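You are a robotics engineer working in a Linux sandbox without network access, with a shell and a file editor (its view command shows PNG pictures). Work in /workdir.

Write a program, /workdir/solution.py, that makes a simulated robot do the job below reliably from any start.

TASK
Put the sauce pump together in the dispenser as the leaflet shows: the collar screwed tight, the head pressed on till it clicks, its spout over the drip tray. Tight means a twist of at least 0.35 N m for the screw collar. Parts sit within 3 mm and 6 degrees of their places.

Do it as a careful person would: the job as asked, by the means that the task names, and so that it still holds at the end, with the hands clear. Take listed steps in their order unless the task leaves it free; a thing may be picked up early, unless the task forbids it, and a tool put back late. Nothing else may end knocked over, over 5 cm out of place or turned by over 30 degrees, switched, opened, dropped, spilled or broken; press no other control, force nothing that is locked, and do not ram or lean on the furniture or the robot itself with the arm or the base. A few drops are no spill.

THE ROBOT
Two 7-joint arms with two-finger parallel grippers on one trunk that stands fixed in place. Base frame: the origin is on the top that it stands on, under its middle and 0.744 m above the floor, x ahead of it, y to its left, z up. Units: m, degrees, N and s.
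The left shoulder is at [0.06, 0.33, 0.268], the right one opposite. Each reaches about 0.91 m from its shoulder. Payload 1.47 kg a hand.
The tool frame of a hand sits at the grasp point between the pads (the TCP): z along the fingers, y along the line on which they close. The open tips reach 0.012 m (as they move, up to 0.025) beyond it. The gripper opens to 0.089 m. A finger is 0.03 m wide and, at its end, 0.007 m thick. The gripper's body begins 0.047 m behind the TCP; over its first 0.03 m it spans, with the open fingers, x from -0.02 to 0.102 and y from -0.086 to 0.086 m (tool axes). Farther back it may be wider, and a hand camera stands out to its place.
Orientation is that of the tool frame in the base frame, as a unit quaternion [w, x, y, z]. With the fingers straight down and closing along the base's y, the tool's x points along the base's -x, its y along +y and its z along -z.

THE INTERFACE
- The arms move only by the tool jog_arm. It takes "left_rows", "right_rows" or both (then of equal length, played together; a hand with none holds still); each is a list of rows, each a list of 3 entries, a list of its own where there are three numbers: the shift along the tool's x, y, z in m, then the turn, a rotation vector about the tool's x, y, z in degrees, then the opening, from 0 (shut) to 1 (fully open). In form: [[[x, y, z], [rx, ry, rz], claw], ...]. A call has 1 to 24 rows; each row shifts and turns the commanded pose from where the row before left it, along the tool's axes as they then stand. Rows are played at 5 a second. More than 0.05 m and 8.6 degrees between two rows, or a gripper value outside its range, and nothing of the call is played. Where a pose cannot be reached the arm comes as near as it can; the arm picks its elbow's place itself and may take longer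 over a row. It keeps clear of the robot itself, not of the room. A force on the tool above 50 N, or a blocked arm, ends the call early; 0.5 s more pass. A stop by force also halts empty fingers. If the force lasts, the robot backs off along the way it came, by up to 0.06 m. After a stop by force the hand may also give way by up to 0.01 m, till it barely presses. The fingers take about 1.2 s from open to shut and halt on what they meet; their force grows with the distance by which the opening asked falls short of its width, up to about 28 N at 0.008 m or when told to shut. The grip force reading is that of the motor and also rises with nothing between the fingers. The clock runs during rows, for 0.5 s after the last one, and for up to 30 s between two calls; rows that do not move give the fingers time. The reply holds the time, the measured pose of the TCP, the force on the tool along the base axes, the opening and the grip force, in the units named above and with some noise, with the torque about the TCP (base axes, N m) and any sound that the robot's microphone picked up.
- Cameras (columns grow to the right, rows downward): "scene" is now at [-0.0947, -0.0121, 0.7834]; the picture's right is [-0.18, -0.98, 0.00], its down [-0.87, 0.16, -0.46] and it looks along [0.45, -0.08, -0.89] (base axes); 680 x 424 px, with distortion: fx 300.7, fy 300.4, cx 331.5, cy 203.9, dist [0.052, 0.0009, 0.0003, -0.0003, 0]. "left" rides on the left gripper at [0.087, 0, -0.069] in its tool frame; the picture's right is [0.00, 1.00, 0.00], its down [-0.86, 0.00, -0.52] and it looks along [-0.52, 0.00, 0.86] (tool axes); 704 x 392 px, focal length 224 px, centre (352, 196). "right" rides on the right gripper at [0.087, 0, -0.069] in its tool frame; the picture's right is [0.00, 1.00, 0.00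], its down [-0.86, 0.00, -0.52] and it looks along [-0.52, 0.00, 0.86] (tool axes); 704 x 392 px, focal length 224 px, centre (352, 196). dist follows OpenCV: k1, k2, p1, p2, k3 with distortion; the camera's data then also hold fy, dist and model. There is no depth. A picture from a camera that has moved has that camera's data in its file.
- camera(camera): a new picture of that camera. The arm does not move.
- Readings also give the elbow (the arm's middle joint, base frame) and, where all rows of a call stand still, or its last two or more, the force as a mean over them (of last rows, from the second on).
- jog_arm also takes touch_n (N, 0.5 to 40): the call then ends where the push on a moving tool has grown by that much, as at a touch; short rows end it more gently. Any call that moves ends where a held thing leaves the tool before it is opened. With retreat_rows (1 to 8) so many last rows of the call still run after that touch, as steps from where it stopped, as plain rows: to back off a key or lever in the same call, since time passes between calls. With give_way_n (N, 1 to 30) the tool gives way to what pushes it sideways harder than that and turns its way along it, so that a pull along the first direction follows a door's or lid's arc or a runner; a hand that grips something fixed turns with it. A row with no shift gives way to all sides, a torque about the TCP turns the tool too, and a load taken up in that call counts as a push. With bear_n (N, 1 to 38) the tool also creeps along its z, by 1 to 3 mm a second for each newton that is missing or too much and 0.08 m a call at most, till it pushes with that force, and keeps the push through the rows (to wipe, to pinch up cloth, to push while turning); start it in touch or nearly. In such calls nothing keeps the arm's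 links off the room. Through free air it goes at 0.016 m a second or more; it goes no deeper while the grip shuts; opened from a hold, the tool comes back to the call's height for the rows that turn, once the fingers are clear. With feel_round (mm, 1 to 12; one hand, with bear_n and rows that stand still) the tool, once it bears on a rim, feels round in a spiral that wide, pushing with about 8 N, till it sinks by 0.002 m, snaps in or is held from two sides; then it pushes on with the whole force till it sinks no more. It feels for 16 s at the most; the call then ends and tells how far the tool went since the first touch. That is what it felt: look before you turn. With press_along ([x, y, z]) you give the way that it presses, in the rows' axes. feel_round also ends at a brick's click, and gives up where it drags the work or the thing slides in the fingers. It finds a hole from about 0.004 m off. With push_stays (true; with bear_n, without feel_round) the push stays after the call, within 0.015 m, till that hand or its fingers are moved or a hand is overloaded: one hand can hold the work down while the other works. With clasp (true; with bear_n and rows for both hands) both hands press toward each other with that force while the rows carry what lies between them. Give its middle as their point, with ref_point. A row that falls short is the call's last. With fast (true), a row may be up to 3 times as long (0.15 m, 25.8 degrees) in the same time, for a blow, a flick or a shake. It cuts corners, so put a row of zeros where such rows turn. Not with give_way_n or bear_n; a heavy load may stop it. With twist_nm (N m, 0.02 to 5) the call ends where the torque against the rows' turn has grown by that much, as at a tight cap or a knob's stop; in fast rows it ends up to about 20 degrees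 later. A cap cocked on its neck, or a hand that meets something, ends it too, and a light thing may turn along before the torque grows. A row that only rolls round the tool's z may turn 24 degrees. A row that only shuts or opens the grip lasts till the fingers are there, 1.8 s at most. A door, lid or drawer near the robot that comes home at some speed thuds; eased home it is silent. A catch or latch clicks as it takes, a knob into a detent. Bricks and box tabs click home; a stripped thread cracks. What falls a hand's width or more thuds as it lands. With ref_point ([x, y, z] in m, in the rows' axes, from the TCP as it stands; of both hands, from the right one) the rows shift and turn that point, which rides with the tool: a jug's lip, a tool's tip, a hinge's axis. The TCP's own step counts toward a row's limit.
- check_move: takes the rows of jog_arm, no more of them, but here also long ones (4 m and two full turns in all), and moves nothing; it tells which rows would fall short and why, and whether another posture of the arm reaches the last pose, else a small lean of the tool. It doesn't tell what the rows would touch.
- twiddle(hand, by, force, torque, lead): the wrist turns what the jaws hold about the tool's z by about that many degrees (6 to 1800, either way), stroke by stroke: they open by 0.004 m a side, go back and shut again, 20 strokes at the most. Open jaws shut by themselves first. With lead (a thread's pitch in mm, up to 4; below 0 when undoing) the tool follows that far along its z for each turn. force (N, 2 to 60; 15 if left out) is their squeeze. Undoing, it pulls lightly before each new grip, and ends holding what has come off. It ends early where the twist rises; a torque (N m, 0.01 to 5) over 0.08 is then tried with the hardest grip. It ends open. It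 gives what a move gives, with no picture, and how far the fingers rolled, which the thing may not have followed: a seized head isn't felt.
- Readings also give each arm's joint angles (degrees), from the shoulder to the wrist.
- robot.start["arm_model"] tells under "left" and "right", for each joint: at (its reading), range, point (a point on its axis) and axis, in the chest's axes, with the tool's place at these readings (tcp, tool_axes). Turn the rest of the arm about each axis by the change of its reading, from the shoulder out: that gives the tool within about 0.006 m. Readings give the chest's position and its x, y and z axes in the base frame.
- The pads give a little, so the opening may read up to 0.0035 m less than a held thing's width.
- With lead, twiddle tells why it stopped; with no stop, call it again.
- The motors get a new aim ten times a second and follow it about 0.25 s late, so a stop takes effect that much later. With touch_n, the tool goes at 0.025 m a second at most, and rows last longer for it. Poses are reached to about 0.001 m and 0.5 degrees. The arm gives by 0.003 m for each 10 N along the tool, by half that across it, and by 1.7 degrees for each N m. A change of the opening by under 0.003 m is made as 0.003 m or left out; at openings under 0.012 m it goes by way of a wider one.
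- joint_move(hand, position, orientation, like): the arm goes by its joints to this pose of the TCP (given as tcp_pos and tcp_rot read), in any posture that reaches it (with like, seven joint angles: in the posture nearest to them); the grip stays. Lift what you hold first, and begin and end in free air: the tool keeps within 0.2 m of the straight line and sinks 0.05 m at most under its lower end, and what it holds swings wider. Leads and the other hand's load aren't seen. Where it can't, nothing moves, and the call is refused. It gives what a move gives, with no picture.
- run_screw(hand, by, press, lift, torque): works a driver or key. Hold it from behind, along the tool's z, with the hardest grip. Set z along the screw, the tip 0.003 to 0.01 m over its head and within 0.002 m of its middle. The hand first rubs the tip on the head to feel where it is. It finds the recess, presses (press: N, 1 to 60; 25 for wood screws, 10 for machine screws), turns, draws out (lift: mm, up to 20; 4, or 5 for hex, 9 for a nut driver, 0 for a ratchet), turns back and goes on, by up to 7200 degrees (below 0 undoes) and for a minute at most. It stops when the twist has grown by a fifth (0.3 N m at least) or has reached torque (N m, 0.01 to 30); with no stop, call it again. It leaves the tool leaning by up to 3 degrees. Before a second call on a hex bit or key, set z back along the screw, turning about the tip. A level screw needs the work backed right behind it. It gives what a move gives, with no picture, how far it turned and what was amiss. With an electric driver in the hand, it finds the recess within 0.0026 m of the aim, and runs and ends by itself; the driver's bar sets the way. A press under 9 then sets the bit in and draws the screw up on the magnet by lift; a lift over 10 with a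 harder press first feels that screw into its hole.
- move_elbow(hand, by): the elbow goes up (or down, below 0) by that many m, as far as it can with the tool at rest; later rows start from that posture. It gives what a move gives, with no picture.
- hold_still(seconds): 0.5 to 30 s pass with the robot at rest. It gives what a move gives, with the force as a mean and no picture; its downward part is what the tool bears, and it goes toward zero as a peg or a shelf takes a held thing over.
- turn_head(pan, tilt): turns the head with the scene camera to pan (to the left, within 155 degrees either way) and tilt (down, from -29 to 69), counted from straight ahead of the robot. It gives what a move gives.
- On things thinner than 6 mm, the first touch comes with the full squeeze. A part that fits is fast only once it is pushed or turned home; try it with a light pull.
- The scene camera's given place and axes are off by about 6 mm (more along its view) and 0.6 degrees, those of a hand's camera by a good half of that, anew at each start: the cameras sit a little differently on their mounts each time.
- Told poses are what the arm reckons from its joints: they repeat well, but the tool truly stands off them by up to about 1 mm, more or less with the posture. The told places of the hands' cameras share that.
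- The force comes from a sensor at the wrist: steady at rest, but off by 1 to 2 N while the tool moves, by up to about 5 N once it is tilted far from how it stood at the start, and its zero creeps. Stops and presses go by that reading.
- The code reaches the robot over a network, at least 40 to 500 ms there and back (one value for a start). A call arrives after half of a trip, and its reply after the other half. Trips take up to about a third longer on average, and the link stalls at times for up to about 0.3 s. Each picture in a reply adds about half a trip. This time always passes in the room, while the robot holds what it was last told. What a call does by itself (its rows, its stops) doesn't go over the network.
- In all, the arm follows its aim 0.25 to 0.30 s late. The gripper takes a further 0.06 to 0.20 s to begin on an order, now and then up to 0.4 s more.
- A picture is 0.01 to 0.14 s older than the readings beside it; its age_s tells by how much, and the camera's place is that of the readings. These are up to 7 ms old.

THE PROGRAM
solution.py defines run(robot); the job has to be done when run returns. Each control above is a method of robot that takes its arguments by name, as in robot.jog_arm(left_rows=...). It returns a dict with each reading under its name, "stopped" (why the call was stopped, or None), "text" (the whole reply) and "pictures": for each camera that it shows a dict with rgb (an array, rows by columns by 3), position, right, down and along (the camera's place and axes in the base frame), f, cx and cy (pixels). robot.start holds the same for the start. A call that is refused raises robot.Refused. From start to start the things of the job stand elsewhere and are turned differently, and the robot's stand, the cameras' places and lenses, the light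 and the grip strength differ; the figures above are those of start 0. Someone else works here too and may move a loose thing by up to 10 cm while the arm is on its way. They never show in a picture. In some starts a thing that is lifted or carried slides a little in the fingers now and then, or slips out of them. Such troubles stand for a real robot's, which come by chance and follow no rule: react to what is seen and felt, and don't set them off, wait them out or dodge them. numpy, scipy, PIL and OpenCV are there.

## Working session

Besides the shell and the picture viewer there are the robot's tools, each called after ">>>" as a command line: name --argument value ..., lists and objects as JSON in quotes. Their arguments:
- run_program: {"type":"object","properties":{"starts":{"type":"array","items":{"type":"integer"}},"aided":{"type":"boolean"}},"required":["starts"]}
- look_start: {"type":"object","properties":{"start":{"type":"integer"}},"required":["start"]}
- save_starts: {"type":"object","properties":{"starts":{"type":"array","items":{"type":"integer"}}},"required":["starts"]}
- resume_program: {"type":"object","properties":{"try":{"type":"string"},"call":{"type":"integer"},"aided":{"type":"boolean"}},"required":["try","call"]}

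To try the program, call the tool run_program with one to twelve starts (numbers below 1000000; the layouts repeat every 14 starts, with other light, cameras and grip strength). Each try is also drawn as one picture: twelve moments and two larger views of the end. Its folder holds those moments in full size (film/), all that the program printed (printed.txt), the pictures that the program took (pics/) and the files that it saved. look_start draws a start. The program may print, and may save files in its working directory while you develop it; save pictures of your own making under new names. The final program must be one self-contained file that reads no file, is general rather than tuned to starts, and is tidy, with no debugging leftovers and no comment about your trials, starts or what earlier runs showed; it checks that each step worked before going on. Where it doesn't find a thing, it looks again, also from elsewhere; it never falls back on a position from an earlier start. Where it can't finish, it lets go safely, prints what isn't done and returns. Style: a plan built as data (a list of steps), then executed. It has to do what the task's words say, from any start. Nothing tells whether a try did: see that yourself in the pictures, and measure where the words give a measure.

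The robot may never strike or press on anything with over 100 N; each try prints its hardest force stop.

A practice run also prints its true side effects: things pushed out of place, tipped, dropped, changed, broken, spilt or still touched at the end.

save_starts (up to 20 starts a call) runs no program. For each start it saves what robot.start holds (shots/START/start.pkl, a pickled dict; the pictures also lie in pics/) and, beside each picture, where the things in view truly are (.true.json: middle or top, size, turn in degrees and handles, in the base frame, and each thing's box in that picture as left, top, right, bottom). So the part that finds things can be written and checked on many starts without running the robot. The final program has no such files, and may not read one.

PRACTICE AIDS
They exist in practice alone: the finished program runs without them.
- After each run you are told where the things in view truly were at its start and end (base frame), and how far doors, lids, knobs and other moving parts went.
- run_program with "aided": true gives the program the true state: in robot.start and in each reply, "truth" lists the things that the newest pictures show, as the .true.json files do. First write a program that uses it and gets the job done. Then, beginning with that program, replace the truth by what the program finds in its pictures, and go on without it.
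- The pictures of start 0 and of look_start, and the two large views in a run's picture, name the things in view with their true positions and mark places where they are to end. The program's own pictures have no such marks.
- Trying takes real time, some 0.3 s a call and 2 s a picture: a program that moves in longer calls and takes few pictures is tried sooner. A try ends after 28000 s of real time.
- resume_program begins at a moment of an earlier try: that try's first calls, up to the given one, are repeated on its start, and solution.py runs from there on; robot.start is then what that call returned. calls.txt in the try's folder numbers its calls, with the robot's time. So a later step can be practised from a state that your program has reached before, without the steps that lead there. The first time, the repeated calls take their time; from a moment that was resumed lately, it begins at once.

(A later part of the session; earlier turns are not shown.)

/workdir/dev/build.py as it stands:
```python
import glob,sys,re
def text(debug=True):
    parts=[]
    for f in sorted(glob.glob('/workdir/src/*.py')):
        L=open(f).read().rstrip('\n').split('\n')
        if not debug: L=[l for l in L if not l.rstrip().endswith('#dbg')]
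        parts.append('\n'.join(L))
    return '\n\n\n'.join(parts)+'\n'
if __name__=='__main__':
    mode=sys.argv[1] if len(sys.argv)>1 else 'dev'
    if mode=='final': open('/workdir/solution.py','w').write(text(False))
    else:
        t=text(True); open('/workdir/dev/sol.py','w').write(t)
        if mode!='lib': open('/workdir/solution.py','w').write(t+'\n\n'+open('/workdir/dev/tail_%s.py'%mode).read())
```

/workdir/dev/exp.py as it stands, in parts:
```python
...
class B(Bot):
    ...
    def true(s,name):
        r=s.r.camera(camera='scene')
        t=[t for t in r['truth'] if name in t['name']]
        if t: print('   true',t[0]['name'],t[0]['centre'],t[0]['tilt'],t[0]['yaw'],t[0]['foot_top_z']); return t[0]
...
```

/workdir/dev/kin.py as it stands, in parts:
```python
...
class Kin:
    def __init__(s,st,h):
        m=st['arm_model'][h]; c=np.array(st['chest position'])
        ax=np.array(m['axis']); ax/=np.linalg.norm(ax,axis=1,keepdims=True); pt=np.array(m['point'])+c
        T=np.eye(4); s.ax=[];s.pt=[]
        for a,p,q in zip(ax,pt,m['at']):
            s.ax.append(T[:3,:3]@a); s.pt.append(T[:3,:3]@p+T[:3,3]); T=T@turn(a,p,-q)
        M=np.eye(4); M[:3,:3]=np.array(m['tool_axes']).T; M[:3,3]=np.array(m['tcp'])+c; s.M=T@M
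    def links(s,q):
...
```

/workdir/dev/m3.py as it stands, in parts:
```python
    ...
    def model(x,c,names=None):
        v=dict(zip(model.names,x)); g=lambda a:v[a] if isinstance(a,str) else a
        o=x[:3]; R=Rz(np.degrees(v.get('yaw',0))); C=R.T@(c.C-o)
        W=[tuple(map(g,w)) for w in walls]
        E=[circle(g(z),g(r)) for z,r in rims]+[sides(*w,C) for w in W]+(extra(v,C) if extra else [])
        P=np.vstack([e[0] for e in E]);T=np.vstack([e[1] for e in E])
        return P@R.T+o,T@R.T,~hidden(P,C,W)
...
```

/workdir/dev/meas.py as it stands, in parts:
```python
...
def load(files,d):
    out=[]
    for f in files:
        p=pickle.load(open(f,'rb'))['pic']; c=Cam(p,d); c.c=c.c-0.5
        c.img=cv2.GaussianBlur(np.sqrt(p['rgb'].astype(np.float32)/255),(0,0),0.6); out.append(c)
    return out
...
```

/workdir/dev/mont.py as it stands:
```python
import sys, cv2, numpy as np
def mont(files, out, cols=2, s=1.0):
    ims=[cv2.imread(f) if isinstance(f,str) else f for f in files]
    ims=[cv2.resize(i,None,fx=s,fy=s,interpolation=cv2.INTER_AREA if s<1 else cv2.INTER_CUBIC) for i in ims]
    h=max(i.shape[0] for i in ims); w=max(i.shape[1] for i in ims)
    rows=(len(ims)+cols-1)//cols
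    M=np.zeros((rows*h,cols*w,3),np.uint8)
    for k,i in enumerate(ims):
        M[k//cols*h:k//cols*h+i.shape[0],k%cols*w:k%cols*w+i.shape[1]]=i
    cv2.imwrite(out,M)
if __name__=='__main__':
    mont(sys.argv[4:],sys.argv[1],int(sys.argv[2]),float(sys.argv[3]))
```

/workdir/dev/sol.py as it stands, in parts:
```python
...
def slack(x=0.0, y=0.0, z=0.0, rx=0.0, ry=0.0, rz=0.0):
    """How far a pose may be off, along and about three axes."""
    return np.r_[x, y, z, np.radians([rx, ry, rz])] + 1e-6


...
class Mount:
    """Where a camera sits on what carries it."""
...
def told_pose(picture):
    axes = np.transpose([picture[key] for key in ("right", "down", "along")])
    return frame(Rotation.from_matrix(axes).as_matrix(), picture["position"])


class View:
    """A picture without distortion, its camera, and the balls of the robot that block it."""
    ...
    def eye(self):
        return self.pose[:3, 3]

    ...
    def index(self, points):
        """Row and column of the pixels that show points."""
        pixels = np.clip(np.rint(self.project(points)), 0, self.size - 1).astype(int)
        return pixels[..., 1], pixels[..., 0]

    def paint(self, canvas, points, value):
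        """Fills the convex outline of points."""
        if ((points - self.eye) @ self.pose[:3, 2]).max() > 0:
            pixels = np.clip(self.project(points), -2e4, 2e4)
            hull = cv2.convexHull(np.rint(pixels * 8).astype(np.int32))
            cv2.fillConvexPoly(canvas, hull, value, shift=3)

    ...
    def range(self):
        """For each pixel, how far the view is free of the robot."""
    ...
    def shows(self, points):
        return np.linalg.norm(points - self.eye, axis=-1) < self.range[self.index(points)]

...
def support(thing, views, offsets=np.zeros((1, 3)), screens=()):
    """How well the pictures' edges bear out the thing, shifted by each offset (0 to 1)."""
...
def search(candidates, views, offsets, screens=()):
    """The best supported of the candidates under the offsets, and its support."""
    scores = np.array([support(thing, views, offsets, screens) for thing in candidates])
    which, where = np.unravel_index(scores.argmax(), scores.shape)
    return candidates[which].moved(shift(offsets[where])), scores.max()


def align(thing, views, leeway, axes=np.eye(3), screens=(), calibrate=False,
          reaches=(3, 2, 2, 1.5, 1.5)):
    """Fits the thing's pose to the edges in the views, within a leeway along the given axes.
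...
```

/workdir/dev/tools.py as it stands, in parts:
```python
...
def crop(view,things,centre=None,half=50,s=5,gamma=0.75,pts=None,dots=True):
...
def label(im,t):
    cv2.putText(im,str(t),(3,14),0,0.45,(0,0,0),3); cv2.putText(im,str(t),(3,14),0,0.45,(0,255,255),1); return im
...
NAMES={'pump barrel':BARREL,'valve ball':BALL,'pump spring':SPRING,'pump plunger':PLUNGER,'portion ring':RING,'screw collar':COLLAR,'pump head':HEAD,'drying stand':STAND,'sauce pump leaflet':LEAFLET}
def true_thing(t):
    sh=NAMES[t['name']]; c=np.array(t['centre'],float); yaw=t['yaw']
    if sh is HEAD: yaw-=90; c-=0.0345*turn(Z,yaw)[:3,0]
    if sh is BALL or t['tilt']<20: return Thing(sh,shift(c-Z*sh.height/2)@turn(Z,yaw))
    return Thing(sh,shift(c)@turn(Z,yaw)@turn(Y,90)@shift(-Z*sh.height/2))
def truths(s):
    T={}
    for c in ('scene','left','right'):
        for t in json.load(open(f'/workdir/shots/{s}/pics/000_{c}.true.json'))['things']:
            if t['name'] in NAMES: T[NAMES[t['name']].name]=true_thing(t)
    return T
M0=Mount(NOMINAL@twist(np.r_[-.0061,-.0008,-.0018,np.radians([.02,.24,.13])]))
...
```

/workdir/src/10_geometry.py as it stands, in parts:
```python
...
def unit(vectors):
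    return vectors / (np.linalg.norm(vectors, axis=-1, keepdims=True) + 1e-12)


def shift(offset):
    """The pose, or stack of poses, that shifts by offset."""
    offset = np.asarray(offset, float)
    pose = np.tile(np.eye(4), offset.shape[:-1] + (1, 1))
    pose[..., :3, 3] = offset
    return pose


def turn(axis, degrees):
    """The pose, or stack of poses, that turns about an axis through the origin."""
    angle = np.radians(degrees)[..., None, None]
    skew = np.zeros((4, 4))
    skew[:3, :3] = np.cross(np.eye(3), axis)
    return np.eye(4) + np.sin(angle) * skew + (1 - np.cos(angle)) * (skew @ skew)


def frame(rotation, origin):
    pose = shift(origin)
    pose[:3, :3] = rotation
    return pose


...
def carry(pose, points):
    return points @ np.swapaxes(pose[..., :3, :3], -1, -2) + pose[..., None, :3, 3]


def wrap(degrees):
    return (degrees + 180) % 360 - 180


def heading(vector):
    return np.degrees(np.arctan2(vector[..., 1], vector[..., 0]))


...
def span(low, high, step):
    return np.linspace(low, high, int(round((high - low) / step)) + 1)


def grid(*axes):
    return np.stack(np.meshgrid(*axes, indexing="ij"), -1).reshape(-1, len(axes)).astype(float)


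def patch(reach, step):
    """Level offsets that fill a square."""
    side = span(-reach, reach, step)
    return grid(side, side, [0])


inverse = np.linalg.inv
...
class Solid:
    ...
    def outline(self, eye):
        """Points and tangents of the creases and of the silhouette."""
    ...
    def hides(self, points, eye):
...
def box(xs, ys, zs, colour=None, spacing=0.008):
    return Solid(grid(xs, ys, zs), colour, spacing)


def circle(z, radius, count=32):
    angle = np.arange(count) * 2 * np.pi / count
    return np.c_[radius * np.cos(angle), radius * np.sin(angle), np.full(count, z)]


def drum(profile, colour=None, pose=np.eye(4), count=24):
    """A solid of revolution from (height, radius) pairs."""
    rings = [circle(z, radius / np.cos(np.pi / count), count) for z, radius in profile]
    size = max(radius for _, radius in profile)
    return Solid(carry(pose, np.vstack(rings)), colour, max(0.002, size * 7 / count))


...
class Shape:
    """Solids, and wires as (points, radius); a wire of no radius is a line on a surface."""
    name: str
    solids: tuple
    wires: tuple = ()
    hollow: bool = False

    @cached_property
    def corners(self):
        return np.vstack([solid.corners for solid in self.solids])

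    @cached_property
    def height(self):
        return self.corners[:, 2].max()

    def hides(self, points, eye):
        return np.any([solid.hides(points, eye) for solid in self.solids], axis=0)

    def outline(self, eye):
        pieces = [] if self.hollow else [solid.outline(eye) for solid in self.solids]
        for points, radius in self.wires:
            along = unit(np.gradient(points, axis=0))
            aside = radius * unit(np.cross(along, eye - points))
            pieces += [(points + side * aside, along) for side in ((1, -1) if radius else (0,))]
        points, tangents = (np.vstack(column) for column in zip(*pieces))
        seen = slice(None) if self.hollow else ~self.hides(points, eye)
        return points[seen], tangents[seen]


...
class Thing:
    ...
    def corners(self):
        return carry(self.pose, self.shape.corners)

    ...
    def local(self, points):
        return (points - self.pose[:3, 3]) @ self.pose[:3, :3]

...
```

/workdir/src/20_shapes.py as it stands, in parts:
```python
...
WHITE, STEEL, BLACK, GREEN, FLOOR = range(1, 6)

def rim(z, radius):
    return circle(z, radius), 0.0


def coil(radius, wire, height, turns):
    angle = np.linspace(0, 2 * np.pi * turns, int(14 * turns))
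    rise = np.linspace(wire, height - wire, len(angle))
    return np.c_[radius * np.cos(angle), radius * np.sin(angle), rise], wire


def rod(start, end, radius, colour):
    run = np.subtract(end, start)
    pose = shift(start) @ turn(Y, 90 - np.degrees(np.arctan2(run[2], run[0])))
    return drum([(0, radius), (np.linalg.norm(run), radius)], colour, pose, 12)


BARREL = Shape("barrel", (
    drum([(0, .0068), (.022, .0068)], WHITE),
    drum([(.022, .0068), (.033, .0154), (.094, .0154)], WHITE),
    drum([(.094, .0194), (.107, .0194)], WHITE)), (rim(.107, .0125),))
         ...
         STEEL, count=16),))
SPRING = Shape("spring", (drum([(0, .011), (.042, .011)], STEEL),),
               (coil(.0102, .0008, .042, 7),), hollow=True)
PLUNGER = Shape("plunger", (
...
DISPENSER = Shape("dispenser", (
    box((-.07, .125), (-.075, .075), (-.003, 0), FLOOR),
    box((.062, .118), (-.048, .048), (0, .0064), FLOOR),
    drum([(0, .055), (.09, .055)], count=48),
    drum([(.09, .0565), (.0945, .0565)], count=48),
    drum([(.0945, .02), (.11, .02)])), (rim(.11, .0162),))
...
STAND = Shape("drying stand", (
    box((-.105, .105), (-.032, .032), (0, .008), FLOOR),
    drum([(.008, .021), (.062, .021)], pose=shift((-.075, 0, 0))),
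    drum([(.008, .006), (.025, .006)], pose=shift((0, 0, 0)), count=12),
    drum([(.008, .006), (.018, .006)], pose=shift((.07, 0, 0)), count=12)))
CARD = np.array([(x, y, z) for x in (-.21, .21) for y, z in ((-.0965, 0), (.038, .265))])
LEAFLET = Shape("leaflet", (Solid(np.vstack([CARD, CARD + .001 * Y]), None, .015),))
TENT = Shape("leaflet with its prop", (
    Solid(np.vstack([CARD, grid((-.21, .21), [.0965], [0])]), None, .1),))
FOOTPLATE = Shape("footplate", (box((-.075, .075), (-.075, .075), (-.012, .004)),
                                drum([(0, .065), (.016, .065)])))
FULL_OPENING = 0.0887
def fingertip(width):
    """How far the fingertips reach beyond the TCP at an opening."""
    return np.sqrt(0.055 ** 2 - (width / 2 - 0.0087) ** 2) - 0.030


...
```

View /workdir/v/a.png

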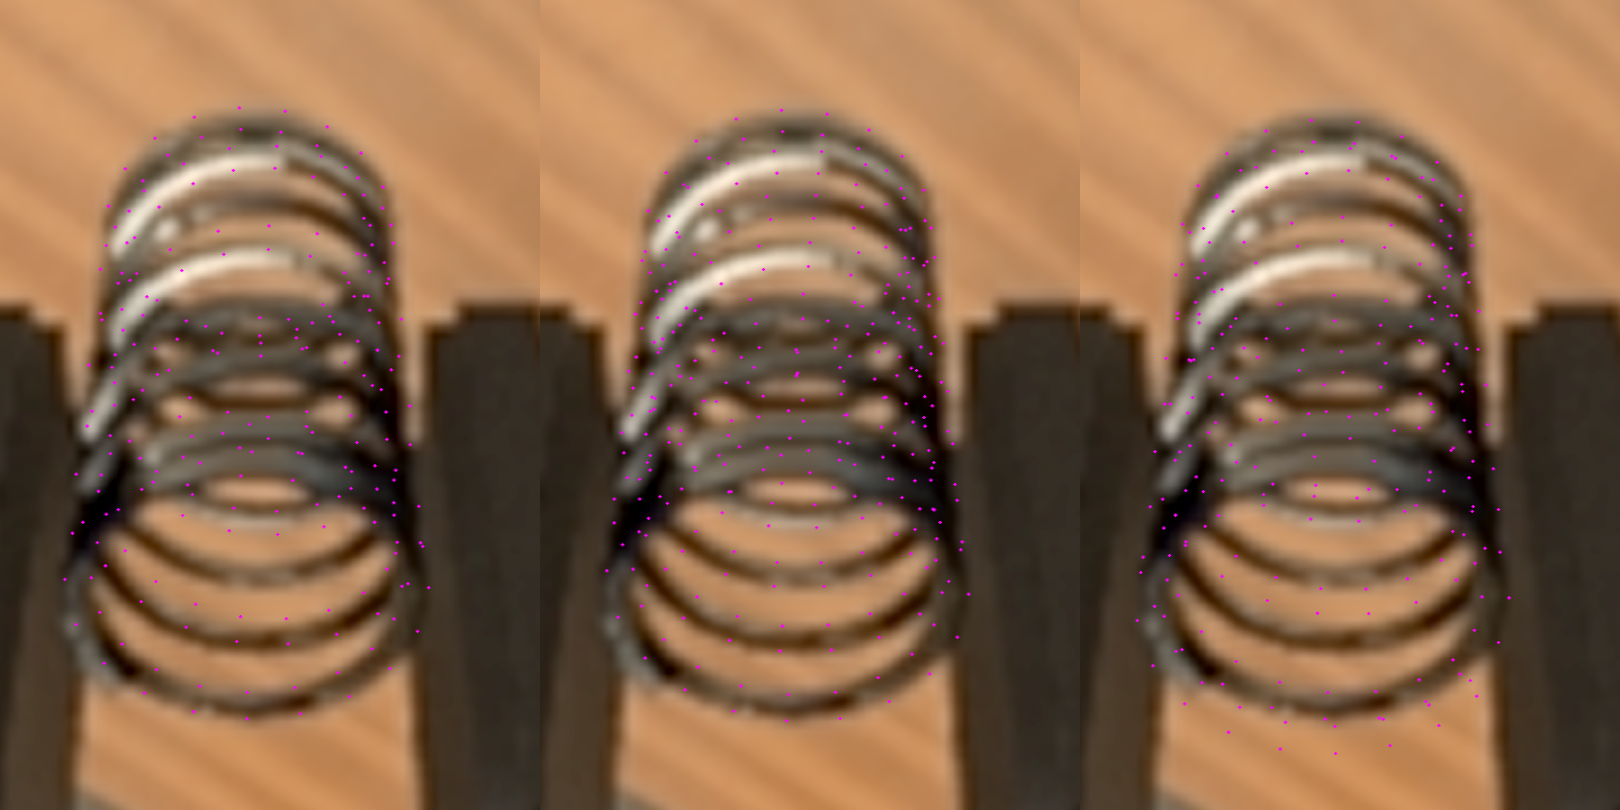

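```bash
cd /workdir; python3 - <<'E'
import re
s=open('src/20_shapes.py').read()
a=s.index('def coil('); b=s.index('def rod(')
s=s[:a]+s[b:]
s=s.replace('''SPRING = Shape("spring", (drum([(0, .011), (.042, .011)], STEEL),),
               (coil(.0102, .0008, .042, 7),), hollow=True)''','''SPRING = Shape("spring", (drum([(0, .0108), (.042, .0108)], STEEL),))''')
s=s.replace('''def rim(z, radius):
    return circle(z, radius), 0.0


''','')
s=re.sub(r'\(rim\(([^)]*)\),\)',r'(circle(\1),)',s)
s=s.replace('''    box((-.105, .105), (-.032, .032), (0, .008), FLOOR),
    drum([(.008, .021), (.062, .021)], pose=shift((-.075, 0, 0))),
    drum([(.008, .006), (.025, .006)], pose=shift((0, 0, 0)), count=12),
    drum([(.008, .006), (.018, .006)], pose=shift((.07, 0, 0)), count=12)))''','''    box((-.104, .104), (-.0315, .0315), (0, .006), FLOOR),
    drum([(.006, .0195), (.062, .0195)], pose=shift(-.075 * X)),
    drum([(.006, .006), (.016, .006)], count=12),
    drum([(.006, .006), (.016, .006)], pose=shift(.07 * X), count=12)))''')
open('src/20_shapes.py','w').write(s)
s=open('src/10_geometry.py').read()
s=s.replace('''    """Solids, and wires as (points, radius); a wire of no radius is a line on a surface."""
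    name: str
    solids: tuple
    wires: tuple = ()
    hollow: bool = False
''','''    """Convex solids, and the rims of the holes in them."""
    name: str
    solids: tuple
    rims: tuple = ()
''')
a=s.index("        pieces = [] if self.hollow"); b=s.index("        return points[seen], tangents[seen]")
s=s[:a]+'''        pieces = [solid.outline(eye) for solid in self.solids]
        pieces += [(points, unit(np.cross(Z, points))) for points in self.rims]
        points, tangents = (np.vstack(column) for column in zip(*pieces))
        seen = ~self.hides(points, eye)
'''+s[b:]
open('src/10_geometry.py','w').write(s)
E
cat > src/40_body.py <<'E'
# ---------------------------------------------------------------- the robot's body

# Capsules in mm.  Links: (link, end, end, radius) of the right arm stretched upward.
LINKS = (
    (0, (0, 0, 10), (0, 0, 150), 48), (0, (-50, 0, 45), (-85, 0, 45), 25),
    (1, (0, 0, 160), (0, -8, 240), 47), (1, (0, -22, 268), (0, 35, 268), 52),
    (2, (0, 78, 268), (0, 78, 375), 48), (2, (0, 60, 385), (0, 0, 390), 48),
    (2, (0, 0, 400), (0, 0, 450), 46), (3, (0, 0, 450), (52, 30, 550), 46),
    (3, (52, 35, 561), (52, -15, 561), 46), (4, (52, -58, 561), (0, -50, 615), 44),
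    (4, (-15, -50, 630), (-25, 5, 640), 46), (4, (-25, 0, 640), (-25, 0, 745), 46),
    (5, (-25, -10, 760), (-25, -55, 820), 32), (5, (-25, -55, 830), (-25, -50, 903), 38),
    (6, (-25, -20, 903), (-25, 20, 903), 44), (6, (-25, 0, 903), (-101, 0, 905), 45),
    (6, (-101, 0, 895), (-101, 0, 965), 44))
# The gripper with its camera, in the tool frame.
GRIPPER = (
    ((0, 0, -170), (0, 0, -150), 40), ((0, 48, -165), (0, 48, -165), 12),
    ((0, -48, -165), (0, -48, -165), 12), ((0, -14, -125), (0, 14, -125), 40),
    ((0, -22, -92), (0, 22, -92), 31), ((0, -30, -67), (0, 30, -67), 23),
    ((-36, 0, -92), (-36, 0, -108), 20), ((88, -4, -80), (88, 4, -80), 19),
    ((35, 0, -122), (80, 0, -87), 9))
MAST = (((0, 0, 10), (0, 0, 65), 50), ((35, 0, 120), (-70, 0, 120), 35),
        ((-10, 0, 130), (-150, 0, 740), 25))
HEAD_BALL = (-0.14, 0, 0.78, 0.12)
TOOL = 7
LINK_MARGIN, GRIPPER_MARGIN, FINGER_MARGIN = 0.012, 0.006, 0.0005
ELBOW_SWINGS = (0, -30, 30, -60, 60)


def capsule(one, other, radius):
    """Balls (x, y, z, radius in m) that fill a capsule given in mm."""
    count = int(np.ceil(np.linalg.norm(np.subtract(one, other)) / (0.8 * radius))) + 1
    return np.c_[np.linspace(one, other, count), np.full(count, radius)] / 1000


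def finger_balls(width):
    """Balls that fill both fingers and their linkage, in the tool frame."""
    y, z = 500 * width, 1000 * fingertip(width)
    plate = grid(np.linspace(-11, 11, 4), [y + 4], np.linspace(z - 36, z - 4, 5), [4]) / 1000
    back = grid((-6, 6), [y + 8], (z - 24, z - 33), [7]) / 1000
    knuckles = np.linspace((0, y + 12, z - 48, 14), (0, y + 30, z - 78, 14), 4) / 1000
    one = np.vstack([plate, back, knuckles, (0, y / 2000 + 0.035, -0.08, 0.014)])
    return np.vstack([one, one * (1, -1, 1, 1)])


def filling(shape):
    """Balls that fill a part, in its own frame."""
    balls = []
    for solid in shape.solids:
        low, high = solid.corners.min(0), solid.corners.max(0)
        radius = (high - low).min() / 2
        counts = np.ceil((high - low) / radius - 1.01).astype(int)
        balls.append(grid(*map(np.linspace, low + radius, high - radius, counts), [radius]))
    return np.vstack(balls)


def gaps(balls, others):
    """For each ball, the gap to the nearest of the others."""
    a, b = balls[..., :3].astype(np.float32), others[..., :3].astype(np.float32)
    square = a @ np.swapaxes(-2 * b, -1, -2)
    square += (a * a).sum(-1)[..., None] + 1e-6
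    square += (b * b).sum(-1)[..., None, :]
    distance = np.sqrt(square, out=square)
    distance -= others[..., None, :, 3]
    return distance.min(-1) - balls[..., 3]


MAST_BALLS = np.vstack([capsule(*entry) for entry in MAST])
GRIPPER_BALLS = np.vstack([capsule(*entry) for entry in GRIPPER])


class Arm:
    """Kinematics and bulk of one arm.  Postures are rows of seven joint angles."""

    def __init__(self, model, chest):
        self.limits = np.array(model["range"], float)
        self.axes, self.points, undo = [], [], np.eye(4)
        for axis, point, angle in zip(unit(np.array(model["axis"])), model["point"] + chest,
                                      model["at"]):
            self.axes.append(undo[:3, :3] @ axis)
            self.points.append(carry(undo, point[None])[0])
            undo = undo @ shift(point) @ turn(axis, -angle) @ shift(-point)
        self.axes, self.points = np.array(self.axes), np.array(self.points)
        axes = Rotation.from_matrix(np.transpose(model["tool_axes"])).as_matrix()
        self.stretched = undo @ frame(axes, model["tcp"] + chest)
        self.base = self.points[0] * (1, 1, 0)
        mirror = (1, -np.sign(self.base[1]), 1, 1)
        capsules = [capsule(*entry[1:]) * mirror + np.r_[self.base, 0] for entry in LINKS]
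        self.link_balls = np.vstack(capsules)
        self.link_of = np.repeat([entry[0] for entry in LINKS], [len(c) for c in capsules])
        self.column = self.link_balls[self.link_of == 0]

    def frames(self, postures):
        """How each link has moved from the stretched posture; last, the tool's pose."""
        frames = [np.broadcast_to(np.eye(4), postures.shape[:-1] + (4, 4))]
        for joint, (axis, point) in enumerate(zip(self.axes, self.points)):
            motion = turn(axis, postures[..., joint])
            motion[..., :3, 3] = point - motion[..., :3, :3] @ point
            frames.append(frames[-1] @ motion)
        frames[TOOL] = frames[TOOL] @ self.stretched
        return np.stack(frames, -3)

    def tool(self, postures):
        return self.frames(postures)[..., TOOL, :, :]

    def balls(self, postures, width, load=np.zeros((0, 4))):
        """The arm's balls in each posture, and each ball's link and safety margin."""
        groups = (self.link_balls, GRIPPER_BALLS, finger_balls(width), load)
        balls = np.vstack(groups)
        links = np.r_[self.link_of, [TOOL] * (len(balls) - len(self.link_of))]
        margins = np.repeat((LINK_MARGIN, GRIPPER_MARGIN, FINGER_MARGIN, 0), list(map(len, groups)))
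        frames = self.frames(postures)
        placed = np.tile(balls, postures.shape[:-1] + (1, 1))
        for link in range(1, TOOL + 1):
            placed[..., links == link, :3] = carry(frames[..., link, :, :], balls[links == link, :3])
        return placed, links, margins

    def solve(self, goals, postures, freedom=np.ones(7), rounds=8):
        """Postures near the given ones that put the tool at the goals, and which are usable."""
        for _ in range(rounds):
            frames = self.frames(postures)
            tool, rotations = frames[:, TOOL], frames[:, :TOOL, :3, :3]
            axes = np.einsum("njab,jb->nja", rotations, self.axes)
            points = np.einsum("njab,jb->nja", rotations, self.points) + frames[:, :TOOL, :3, 3]
            slope = np.concatenate([np.cross(axes, tool[:, None, :3, 3] - points), 0.2 * axes], 2)
            slope *= freedom[:, None]
            turned = Rotation.from_matrix(goals[:, :3, :3] @ tool[:, :3, :3].transpose(0, 2, 1))
            error = np.c_[goals[:, :3, 3] - tool[:, :3, 3], 0.2 * turned.as_rotvec()]
            miss = np.linalg.norm(error, axis=1)
            damping = (1e-5 + 0.1 * miss ** 2)[:, None, None] * np.eye(6)
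            step = slope @ np.linalg.solve(slope.transpose(0, 2, 1) @ slope + damping, error[..., None])
            postures = postures + np.degrees(step[..., 0]) * freedom
        return postures, miss < 5e-4

    def postures(self, goals, swings=ELBOW_SWINGS):
        """Elbow-up postures for the goals, one for each swing, and the goal each one is for."""
        which = np.repeat(np.arange(len(goals)), len(swings))
        goals, swing = goals[which], np.tile(swings, len(goals))
        wrist = goals[:, :3, 3] - 0.2465 * goals[:, :3, 2] - self.base
        reach, way = np.hypot(wrist[:, 0], wrist[:, 1]), self.axes[0, 2]
        shoulder = np.interp(reach, (0.15, 0.7), (-45, 45))
        elbow = np.interp(reach, (0.15, 0.7), (150, 55))
        seeds = np.c_[way * (heading(wrist) + swing), shoulder, -way * swing, elbow, 0 * swing,
                      180 - shoulder - elbow, 0 * swing]
        roll = heading((inverse(self.tool(seeds)) @ goals)[:, :3, 0])
        seeds[:, 6] = roll * (self.axes[6] @ self.stretched[:3, 2])
        postures, reached = self.solve(goals, seeds, np.array([1, 1, 0.05, 1, 1, 1, 1]), 16)
        postures = wrap(postures)
        usable = reached & np.isfinite(self.strain(postures))
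        return postures[usable], which[usable]

    def strain(self, postures):
        """The cost of awkward postures; infinite near a joint's end, stretched or wrist-locked."""
        room = np.minimum(postures - self.limits[:, 0], self.limits[:, 1] - postures).min(-1)
        room = np.minimum.reduce([room - 14, postures[..., 3] - 30, abs(postures[..., 5]) - 10])
        cost = np.exp(-np.maximum(room, 0) / 12) + (abs(postures[..., [2, 4]]).sum(-1) / 120) ** 2
        return np.where(room > 0, cost, np.inf)
E
cat > src/50_room.py <<'E'
# ---------------------------------------------------------------- the room

CAN = Shape("can", DISPENSER.solids[2:], DISPENSER.rims)
NEIGHBOURS_HEIGHT = 0.33


class Room:
    """What is known of the table and of the things on it."""

    def __init__(self, dispenser, bases):
        self.dispenser = dispenser
        self.leaflet = self.stand = None
        self.footplates = [Thing(FOOTPLATE, shift(base)) for base in bases]
        self.low, self.high = np.zeros((2, 2))  # the table's corners in the dispenser's frame
        self.loose, self.fitted = {}, {}  # the parts on the table, and those in the dispenser
        self.clutter = BARREL.height + 0.015  # how high something unseen may stand

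    @property
    def top(self):
        return self.dispenser.pose[2, 3] - 0.003

    @property
    def furniture(self):
        things = [self.dispenser, *self.footplates]
        things += [Thing(TENT, self.leaflet.pose)] if self.leaflet else []
        return things + ([self.stand] if self.stand else [])

    @property
    def things(self):
        return [*self.furniture, *self.fitted.values(), *self.loose.values()]

    def cells(self, step, border=0.0):
        """Points that cover the table."""
        xs, ys = (span(low + border, high - border, step) for low, high in zip(self.low, self.high))
        return carry(self.dispenser.pose, grid(xs, ys, [-0.003]))

    def floor(self, point):
        """The height of what a small thing at this place would rest on."""
        heights = [self.top]
        for thing in self.furniture:
            for solid in thing.shape.solids:
                level = np.r_[thing.local(point)[:2], solid.middle[2]]
                if solid.colour == FLOOR and solid.distance(level) < 0:
                    heights.append(thing.pose[2, 3] + min(solid.corners[:, 2].max(), 0.006))
        return max(heights)

    def distance(self, points, skip=()):
        """Distance from the things, from the wall and from what may stand beyond the table's ends."""
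        x, y, z = np.moveaxis(self.dispenser.local(points), -1, 0)
        beyond = np.maximum(np.minimum(y - self.low[1], self.high[1] - y) + 0.05,
                            z - NEIGHBOURS_HEIGHT)
        distances = [thing.distance(points) for thing in self.things if thing.shape not in skip]
        return np.min([x - self.low[0] - 0.012, beyond, *distances], axis=0)


def find_dispenser(view):
    """The best guess at the dispenser in a wide view, and its support."""
    tiles = [Thing(CAN, shift(place)) for place in grid(span(-.2, .9, .1), span(-.8, .8, .1), [0])]
    cans = [search([tile], [view], patch(0.048, 0.004)) for tile in tiles if view.shows(tile.middle)]
    fits = []
    for can, _ in sorted(cans, key=lambda entry: -entry[1])[:8]:
        turned = [Thing(DISPENSER, can.pose @ turn(Z, angle)) for angle in range(0, 360, 6)]
        dispenser, _ = search(turned, [view], patch(0.003, 0.003))
        dispenser = align(dispenser, [view], slack(.01, .01, .0003, rz=5))
        fits.append((dispenser, support(dispenser, [view])[0]))
    return max(fits, key=lambda entry: entry[1], default=(None, 0))


def log_colours(rgb):
    return np.log(rgb.astype(np.float32) + 6)


def table_tone(room, view):
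    """The logarithm of the table's colour round the dispenser."""
    places = carry(room.dispenser.pose, circle(0, 0.16, 200))
    return np.median(log_colours(view.rgb[view.index(places[view.shows(places)])]), axis=0)


def find_leaflet(room, view):
    """The leaflet, as the pale card behind the dispenser, and its support."""
    tone = log_colours(view.rgb) - table_tone(room, view)
    pale = (tone[..., 2] > 0.45) & (tone.min(2) > -0.1)
    vote = np.where(view.range < 2, 0, np.where(pale, 1.0, -1.0))
    face = grid(span(-.2, .2, .025), span(.05, .95, .1))
    face = face[:, :1] * X + CARD[0] * Y + face[:, 1:] * (CARD[1] - CARD[0])
    poses = np.array([room.dispenser.pose @ shift((x, y, -0.003)) @ turn(Z, 90 + angle) for x, y, angle
                      in grid(span(-.45, -.15, .015), span(-.3, .3, .015), span(-40, 40, 4))])
    pose = poses[vote[view.index(carry(poses, face))].sum(1).argmax()]
    turned = [Thing(LEAFLET, pose @ turn(Z, angle)) for angle in span(-5, 5, 1)]
    leaflet, _ = search(turned, [view], patch(0.021, 0.003))
    leaflet = align(leaflet, [view], slack(.01, .01, .003, rz=3))
    return leaflet, support(leaflet, [view])[0]


def find_stand(room, view):
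    """The drying stand, as the blue thing beside the dispenser, and its support."""
    places = room.cells(0.006) + 0.006 * Z
    tone = log_colours(view.rgb[view.index(places)])
    blue = (tone[:, 2] - tone[:, 0] > 0.45) & (tone[:, 2] - table_tone(room, view)[2] > 0.3)
    places = places[blue & view.shows(places)]
    if len(places) < 50:
        return None, 0
    middle = np.r_[np.median(places, axis=0)[:2], room.top]
    turned = [Thing(STAND, shift(middle) @ turn(Z, angle)) for angle in range(0, 360, 4)]
    stand, _ = search(turned, [view], patch(0.036, 0.004))
    stand = align(stand, [view], slack(.01, .01, .001, rz=3))
    return stand, support(stand, [view])[0]


def find_table(room, views):
    """Sets the table's corners: the rectangle of its colour, square to the dispenser."""
    xs, ys = span(-.8, .7, .005), span(-1.3, 1.3, .005)
    places = carry(room.dispenser.pose, grid(xs, ys, [-0.003]))
    votes = np.full(len(places), -0.02)
    for view in views:
        hidden = np.zeros(view.rgb.shape[:2], np.uint8)
        for thing in room.furniture:
            view.paint(hidden, thing.corners, 1)
        tone = log_colours(cv2.medianBlur(view.rgb, 5))[view.index(places)] - table_tone(room, view)
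        level = tone.mean(1)
        alike = np.linalg.norm(tone - level[:, None], axis=1) + 0.15 * abs(level) < 0.2
        votes += np.where(alike, 1, -1) * (view.shows(places) & (hidden[view.index(places)] == 0))
    votes = votes.reshape(len(xs), len(ys))
    bounds = [slice(abs(axis + 0.2).argmin(), abs(axis - 0.2).argmin()) for axis in (xs, ys)]
    for way, axis in 3 * [(0, xs), (1, ys)]:
        total = np.cumsum(np.moveaxis(votes, way, 0)[:, bounds[1 - way]].sum(1))
        middle = abs(axis).argmin()
        bounds[way] = slice(total[:middle].argmin(), middle + total[middle:].argmax())
        room.low[way], room.high[way] = axis[bounds[way].start], axis[bounds[way].stop]
E
cat >> dev/tools.py <<'E'
def startview(s):
    D=pickle.load(open(f'/workdir/shots/{s}/start.pkl','rb')); arms={h:Arm(D['arm_model'][h],np.array(D['chest position'])) for h in('left','right')}
    balls=np.vstack([MAST_BALLS]+[a.balls(np.array(D[h+'_joint angles']),FULL_OPENING)[0] for h,a in arms.items()])
    p=D['pictures']['scene']; return View(p,told_pose(p),Mount(np.eye(4)),balls+[0,0,0,.008]),arms,D
SHOTS=sorted(int(s) for s in os.listdir('/workdir/shots'))
E
cat > dev/t6.py <<'E'
from tools import *
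ims=[]; out={}
for s in (map(int,sys.argv[1:]) if len(sys.argv)>1 else SHOTS):
    t0=time.time(); v,arms,D=startview(s); T=truths(s)
    d,sc=find_dispenser(v); t1=time.time(); room=Room(d,[a.base for a in arms.values()])
    room.leaflet,sl=find_leaflet(room,v); find_table(room,[v]); room.stand,ss=find_stand(room,v)
    def err(a,b):
        if a is None: return None
        E=inverse(b.pose)@a.pose; return (E[:3,3]*1000).round().tolist(),round(float(heading(E[:3,0])),1)
    print(s,s%14,'D %.2f'%sc,d.pose[:3,3].round(3),round(heading(d.pose[:3,0]),1),'L %.2f'%sl,err(room.leaflet,T['leaflet']),'S %.2f'%ss,err(room.stand,T['drying stand']),room.low,room.high,room.high-room.low,'%.1f %.1f'%(t1-t0,time.time()-t1),flush=True)
    c=room.cells(0.02); l=d.local(c); e=(abs(l[:,:2]-room.low)<1e-4).any(1)|(abs(l[:,:2]-room.high)<1e-4).any(1)
    im=crop(v,[t for t in (d,room.leaflet,room.stand) if t],(340,212),(340,212),1,pts=c[e]); im[v.range<2]//=2; ims.append(label(im,s))
    out[s]=(d.pose,room.low,room.high)
pickle.dump(out,open('dev/layouts_raw.pkl','wb'))
mont(ims[:9],'v/a.png',3,0.95)
if len(ims)>9: mont(ims[9:18],'v/b.png',3,0.95)
E
python3 dev/t6.py
```

```text
0 0 D 0.63 [ 0.308 -0.084 -0.   ] -165.5 L 0.59 ([5.0, 1.0, 4.0], -0.8) S 0.55 ([4.0, 0.0, 1.0], -0.5) [-0.47  -0.655] [0.38  0.645] [0.85 1.3 ] 1.7 1.2
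1 1 D 0.61 [ 0.33  -0.181 -0.   ] -148.0 L 0.59 ([-3.0, -7.0, 8.0], 1.9) S 0.54 ([5.0, -7.0, 5.0], -0.0) [-0.46  -0.645] [0.3   0.635] [0.76 1.28] 1.6 1.3Traceback (most recent call last):
  File "/workdir/dev/t6.py", line 10, in <module>
    print(s,s%14,'D %.2f'%sc,d.pose[:3,3].round(3),round(heading(d.pose[:3,0]),1),'L %.2f'%sl,err(room.leaflet,T['leaflet']),'S %.2f'%ss,err(room.stand,T['drying stand']),room.low,room.high,room.high-room.low,'%.1f %.1f'%(t1-t0,time.time()-t1),flush=True)
                                                                                                                                                        ~^^^^^^^^^^^^^^^^
KeyError: 'drying stand'
```

```bash
cd /workdir; python3 - <<'E'
s=open('dev/tools.py').read()
s=s.replace('''    for c in ('scene','left','right'):
        for t in json.load(open(f'/workdir/shots/{s}/pics/000_{c}.true.json'))['things']:
            if t['name'] in NAMES: T[NAMES[t['name']].name]=true_thing(t)
''','''    top=None
    for k in [s]+[k for k in SHOTS if k%14==s%14]:
      for c in ('scene','left','right'):
        for t in json.load(open(f'/workdir/shots/{k}/pics/000_{c}.true.json'))['things']:
            if t['name'] in NAMES: T.setdefault(NAMES[t['name']].name,true_thing(t))
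''')
open('dev/tools.py','w').write(s)
s=open('dev/t6.py').read()
s=s.replace("if a is None: return None","if a is None or b is None: return None").replace("T['drying stand']","T.get('drying stand')")
open('dev/t6.py','w').write(s)
E
python3 dev/t6.py
```

```text
0 0 D 0.63 [ 0.308 -0.084 -0.   ] -165.5 L 0.59 ([5.0, 1.0, 4.0], -0.8) S 0.55 ([4.0, 0.0, 1.0], -0.5) [-0.47  -0.655] [0.38  0.645] [0.85 1.3 ] 1.7 1.3
1 1 D 0.61 [ 0.33  -0.181 -0.   ] -148.0 L 0.59 ([-3.0, -7.0, 8.0], 1.9) S 0.54 ([5.0, -7.0, 5.0], -0.0) [-0.46  -0.645] [0.3   0.635] [0.76 1.28] 1.6 1.2
2 2 D 0.57 [ 0.367 -0.221 -0.   ] -135.5 L 0.62 ([9.0, 0.0, -2.0], 1.0) S 0.50 ([14.0, -1.0, 1.0], 0.9) [-0.46 -0.64] [0.375 0.645] [0.835 1.285] 1.7 1.2
3 3 D 0.56 [ 0.4  -0.21 -0.  ] -127.4 L 0.63 ([3.0, 9.0, 5.0], -0.6) S 0.53 ([-2.0, -5.0, 7.0], -0.0) [-0.475 -0.575] [0.385 0.645] [0.86 1.22] 1.4 1.2
4 4 D 0.59 [ 0.482 -0.064 -0.   ] -100.5 L 0.57 ([-10.0, 27.0, 6.0], -0.1) S 0.56 ([-15.0, 5.0, 5.0], 0.7) [-0.48 -0.5 ] [0.385 0.655] [0.865 1.155] 1.4 1.2
5 5 D 0.62 [0.524 0.121 0.   ] 103.5 L 0.39 ([-13.0, 14.0, 1.0], -0.5) S 0.56 None [-0.17 -0.66] [0.385 0.65 ] [0.555 1.31 ] 1.6 1.2
6 6 D 0.60 [ 0.334  0.136 -0.   ] 123.0 L 0.19 ([-61.0, 33.0, 5.0], -16.1) S 0.57 ([2.0, -9.0, 4.0], -0.4) [-0.46  -0.645] [0.38  0.635] [0.84 1.28] 1.7 1.2
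7 7 D 0.65 [0.412 0.083 0.   ] 103.3 L 0.20 ([-92.0, 48.0, 2.0], -7.9) S 0.57 ([-5.0, -6.0, 3.0], 0.9) [-0.475 -0.66 ] [0.39  0.595] [0.865 1.255] 1.5 1.3
8 8 D 0.54 [ 0.564 -0.082 -0.   ] -97.7 L 0.18 ([-64.0, 68.0, 2.0], 34.1) S 0.49 ([-6.0, 1.0, 3.0], -1.1) [-0.465 -0.64 ] [0.375 0.63 ] [0.84 1.27] 1.6 1.2
9 9 D 0.67 [ 0.239  0.133 -0.   ] 136.5 L 0.54 ([10.0, 21.0, -1.0], 0.1) S 0.49 ([13.0, 5.0, -3.0], -0.2) [-0.475 -0.645] [0.7  0.65] [1.175 1.295] 1.6 1.3
10 10 D 0.63 [ 0.278 -0.092 -0.   ] -143.1 L 0.45 ([-8.0, 11.0, -1.0], 2.2) S 0.50 None [-0.475 -0.55 ] [0.7   0.645] [1.175 1.195] 1.6 1.2
11 11 D 0.53 [ 0.318 -0.149 -0.   ] -144.5 L 0.25 ([-29.0, 4.0, 3.0], 9.6) S 0.51 None [-0.465 -0.595] [0.7   0.625] [1.165 1.22 ] 1.7 1.2
12 12 D 0.54 [ 0.198 -0.258 -0.   ] 177.3 L 0.64 ([-9.0, 17.0, 4.0], -0.3) S 0.00 None [-0.12  -0.005] [0.635 1.025] [0.755 1.03 ] 1.4 0.8
13 13 D 0.58 [ 0.269 -0.092 -0.   ] -137.7 L 0.58 ([-0.0, 9.0, 8.0], 1.8) S 0.50 None [-0.465 -0.64 ] [0.38  0.645] [0.845 1.285] 1.6 1.2
14 0 D 0.64 [ 0.308 -0.08   0.   ] -165.5 L 0.60 ([1.0, 2.0, 6.0], -1.1) S 0.57 ([-0.0, 1.0, 1.0], -0.6) [-0.48 -0.66] [0.39  0.645] [0.87  1.305] 1.8 1.4
15 1 D 0.58 [ 0.327 -0.175 -0.   ] -149.3 L 0.62 ([-0.0, -5.0, 7.0], 0.2) S 0.50 ([-2.0, -1.0, 5.0], -1.3) [-0.47  -0.655] [0.385 0.625] [0.855 1.28 ] 1.8 1.3
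16 2 D 0.53 [ 0.364 -0.224 -0.   ] -136.4 L 0.65 ([12.0, 19.0, -0.0], -0.1) S 0.48 ([8.0, -2.0, 1.0], -0.1) [-0.475 -0.575] [0.385 0.65 ] [0.86  1.225] 1.5 1.3
17 3 D 0.56 [ 0.399 -0.205 -0.   ] -127.3 L 0.62 ([-1.0, 13.0, 4.0], -0.4) S 0.54 ([-6.0, -2.0, 7.0], -0.1) [-0.475 -0.575] [0.39  0.635] [0.865 1.21 ] 1.7 1.3
18 4 D 0.58 [ 0.487 -0.079 -0.   ] -101.0 L 0.58 ([-1.0, 5.0, 5.0], -0.5) S 0.54 ([-2.0, -8.0, 5.0], 0.3) [-0.465 -0.57 ] [0.38 0.63] [0.845 1.2  ] 1.8 1.3
19 5 D 0.60 [ 0.52   0.125 -0.   ] 103.0 L 0.48 ([7.0, 4.0, 1.0], -1.1) S 0.54 None [-0.465 -0.67 ] [0.7  0.64] [1.165 1.31 ] 1.7 1.3
20 6 D 0.65 [0.345 0.133 0.   ] 123.1 L 0.51 ([-2.0, 14.0, 5.0], 0.1) S 0.59 ([-16.0, 2.0, 4.0], -0.4) [-0.485 -0.675] [0.395 0.66 ] [0.88  1.335] 1.6 1.3
21 7 D 0.66 [ 0.403  0.089 -0.   ] 102.6 L 0.38 ([-33.0, 4.0, 2.0], 0.5) S 0.54 ([4.0, -13.0, 3.0], 0.5) [-0.47 -0.66] [0.565 0.49 ] [1.035 1.15 ] 1.6 1.3
22 8 D 0.58 [ 0.576 -0.092  0.   ] -97.4 L 0.21 ([-167.0, 43.0, 2.0], 58.0) S 0.47 ([-1.0, -10.0, 3.0], -0.6) [-0.475 -0.655] [0.385 0.65 ] [0.86  1.305] 1.8 1.3
23 9 D 0.67 [ 0.245  0.141 -0.   ] 136.9 L 0.50 ([1.0, 27.0, -3.0], -1.9) S 0.49 ([3.0, 3.0, -3.0], 0.2) [-0.475 -0.65 ] [0.7  0.65] [1.175 1.3  ] 1.6 1.4
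24 10 D 0.66 [ 0.284 -0.095 -0.   ] -142.1 L 0.55 ([-4.0, 20.0, 0.0], 1.6) S 0.56 None [-0.47 -0.65] [0.38  0.645] [0.85  1.295] 1.8 1.3
25 11 D 0.61 [ 0.324 -0.16  -0.   ] -144.0 L 0.56 ([-6.0, -1.0, 7.0], -0.4) S 0.50 None [-0.475 -0.645] [0.38  0.645] [0.855 1.29 ] 1.8 1.3
26 12 D 0.52 [ 0.191 -0.271 -0.   ] 177.2 L 0.42 ([66.0, 10.0, 2.0], 0.0) S 0.34 ([72.0, -2.0, 3.0], 179.8) [-0.48 -0.22] [0.7  0.93] [1.18 1.15] 1.5 1.3
27 13 D 0.65 [ 0.266 -0.094 -0.   ] -138.3 L 0.57 ([2.0, 17.0, 4.0], 0.7) S 0.47 None [-0.47 -0.65] [0.385 0.645] [0.855 1.295] 1.7 1.3
28 0 D 0.61 [ 0.311 -0.086 -0.   ] -165.1 L 0.16 ([115.0, 113.0, 2.0], 47.3) S 0.53 ([9.0, -0.0, 1.0], -0.5) [-0.47  -0.645] [0.39 0.65] [0.86  1.295] 1.8 1.3
34 6 D 0.64 [ 0.333  0.145 -0.   ] 123.4 L 0.56 ([-13.0, 4.0, 4.0], -0.3) S 0.56 ([-7.0, -18.0, 4.0], 0.3) [-0.465 -0.655] [0.38 0.64] [0.845 1.295] 1.8 1.3
35 7 D 0.63 [ 0.395  0.077 -0.   ] 103.2 L 0.60 ([10.0, 13.0, 3.0], 1.0) S 0.52 ([17.0, -2.0, 3.0], 0.6) [-0.47 -0.66] [0.7   0.595] [1.17  1.255] 1.9 1.4
39 11 D 0.63 [ 0.338 -0.157  0.   ] -143.9 L 0.49 ([4.0, 14.0, 4.0], -0.0) S 0.54 None [-0.48 -0.61] [0.385 0.66 ] [0.865 1.27 ] 1.7 1.4
1006 12 D 0.54 [ 0.202 -0.278 -0.   ] 178.5 L 0.64 ([5.0, 29.0, 1.0], 1.7) S 0.52 ([11.0, 5.0, 3.0], 1.0) [-0.475 -0.645] [0.39  0.665] [0.865 1.31 ] 1.8 1.4
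500003 7 D 0.60 [ 0.41   0.087 -0.   ] 102.0 L 0.53 ([-3.0, 4.0, 0.0], -0.5) S 0.57 ([-0.0, -6.0, 3.0], -0.2) [-0.465 -0.655] [0.385 0.595] [0.85 1.25] 1.7 1.3
```

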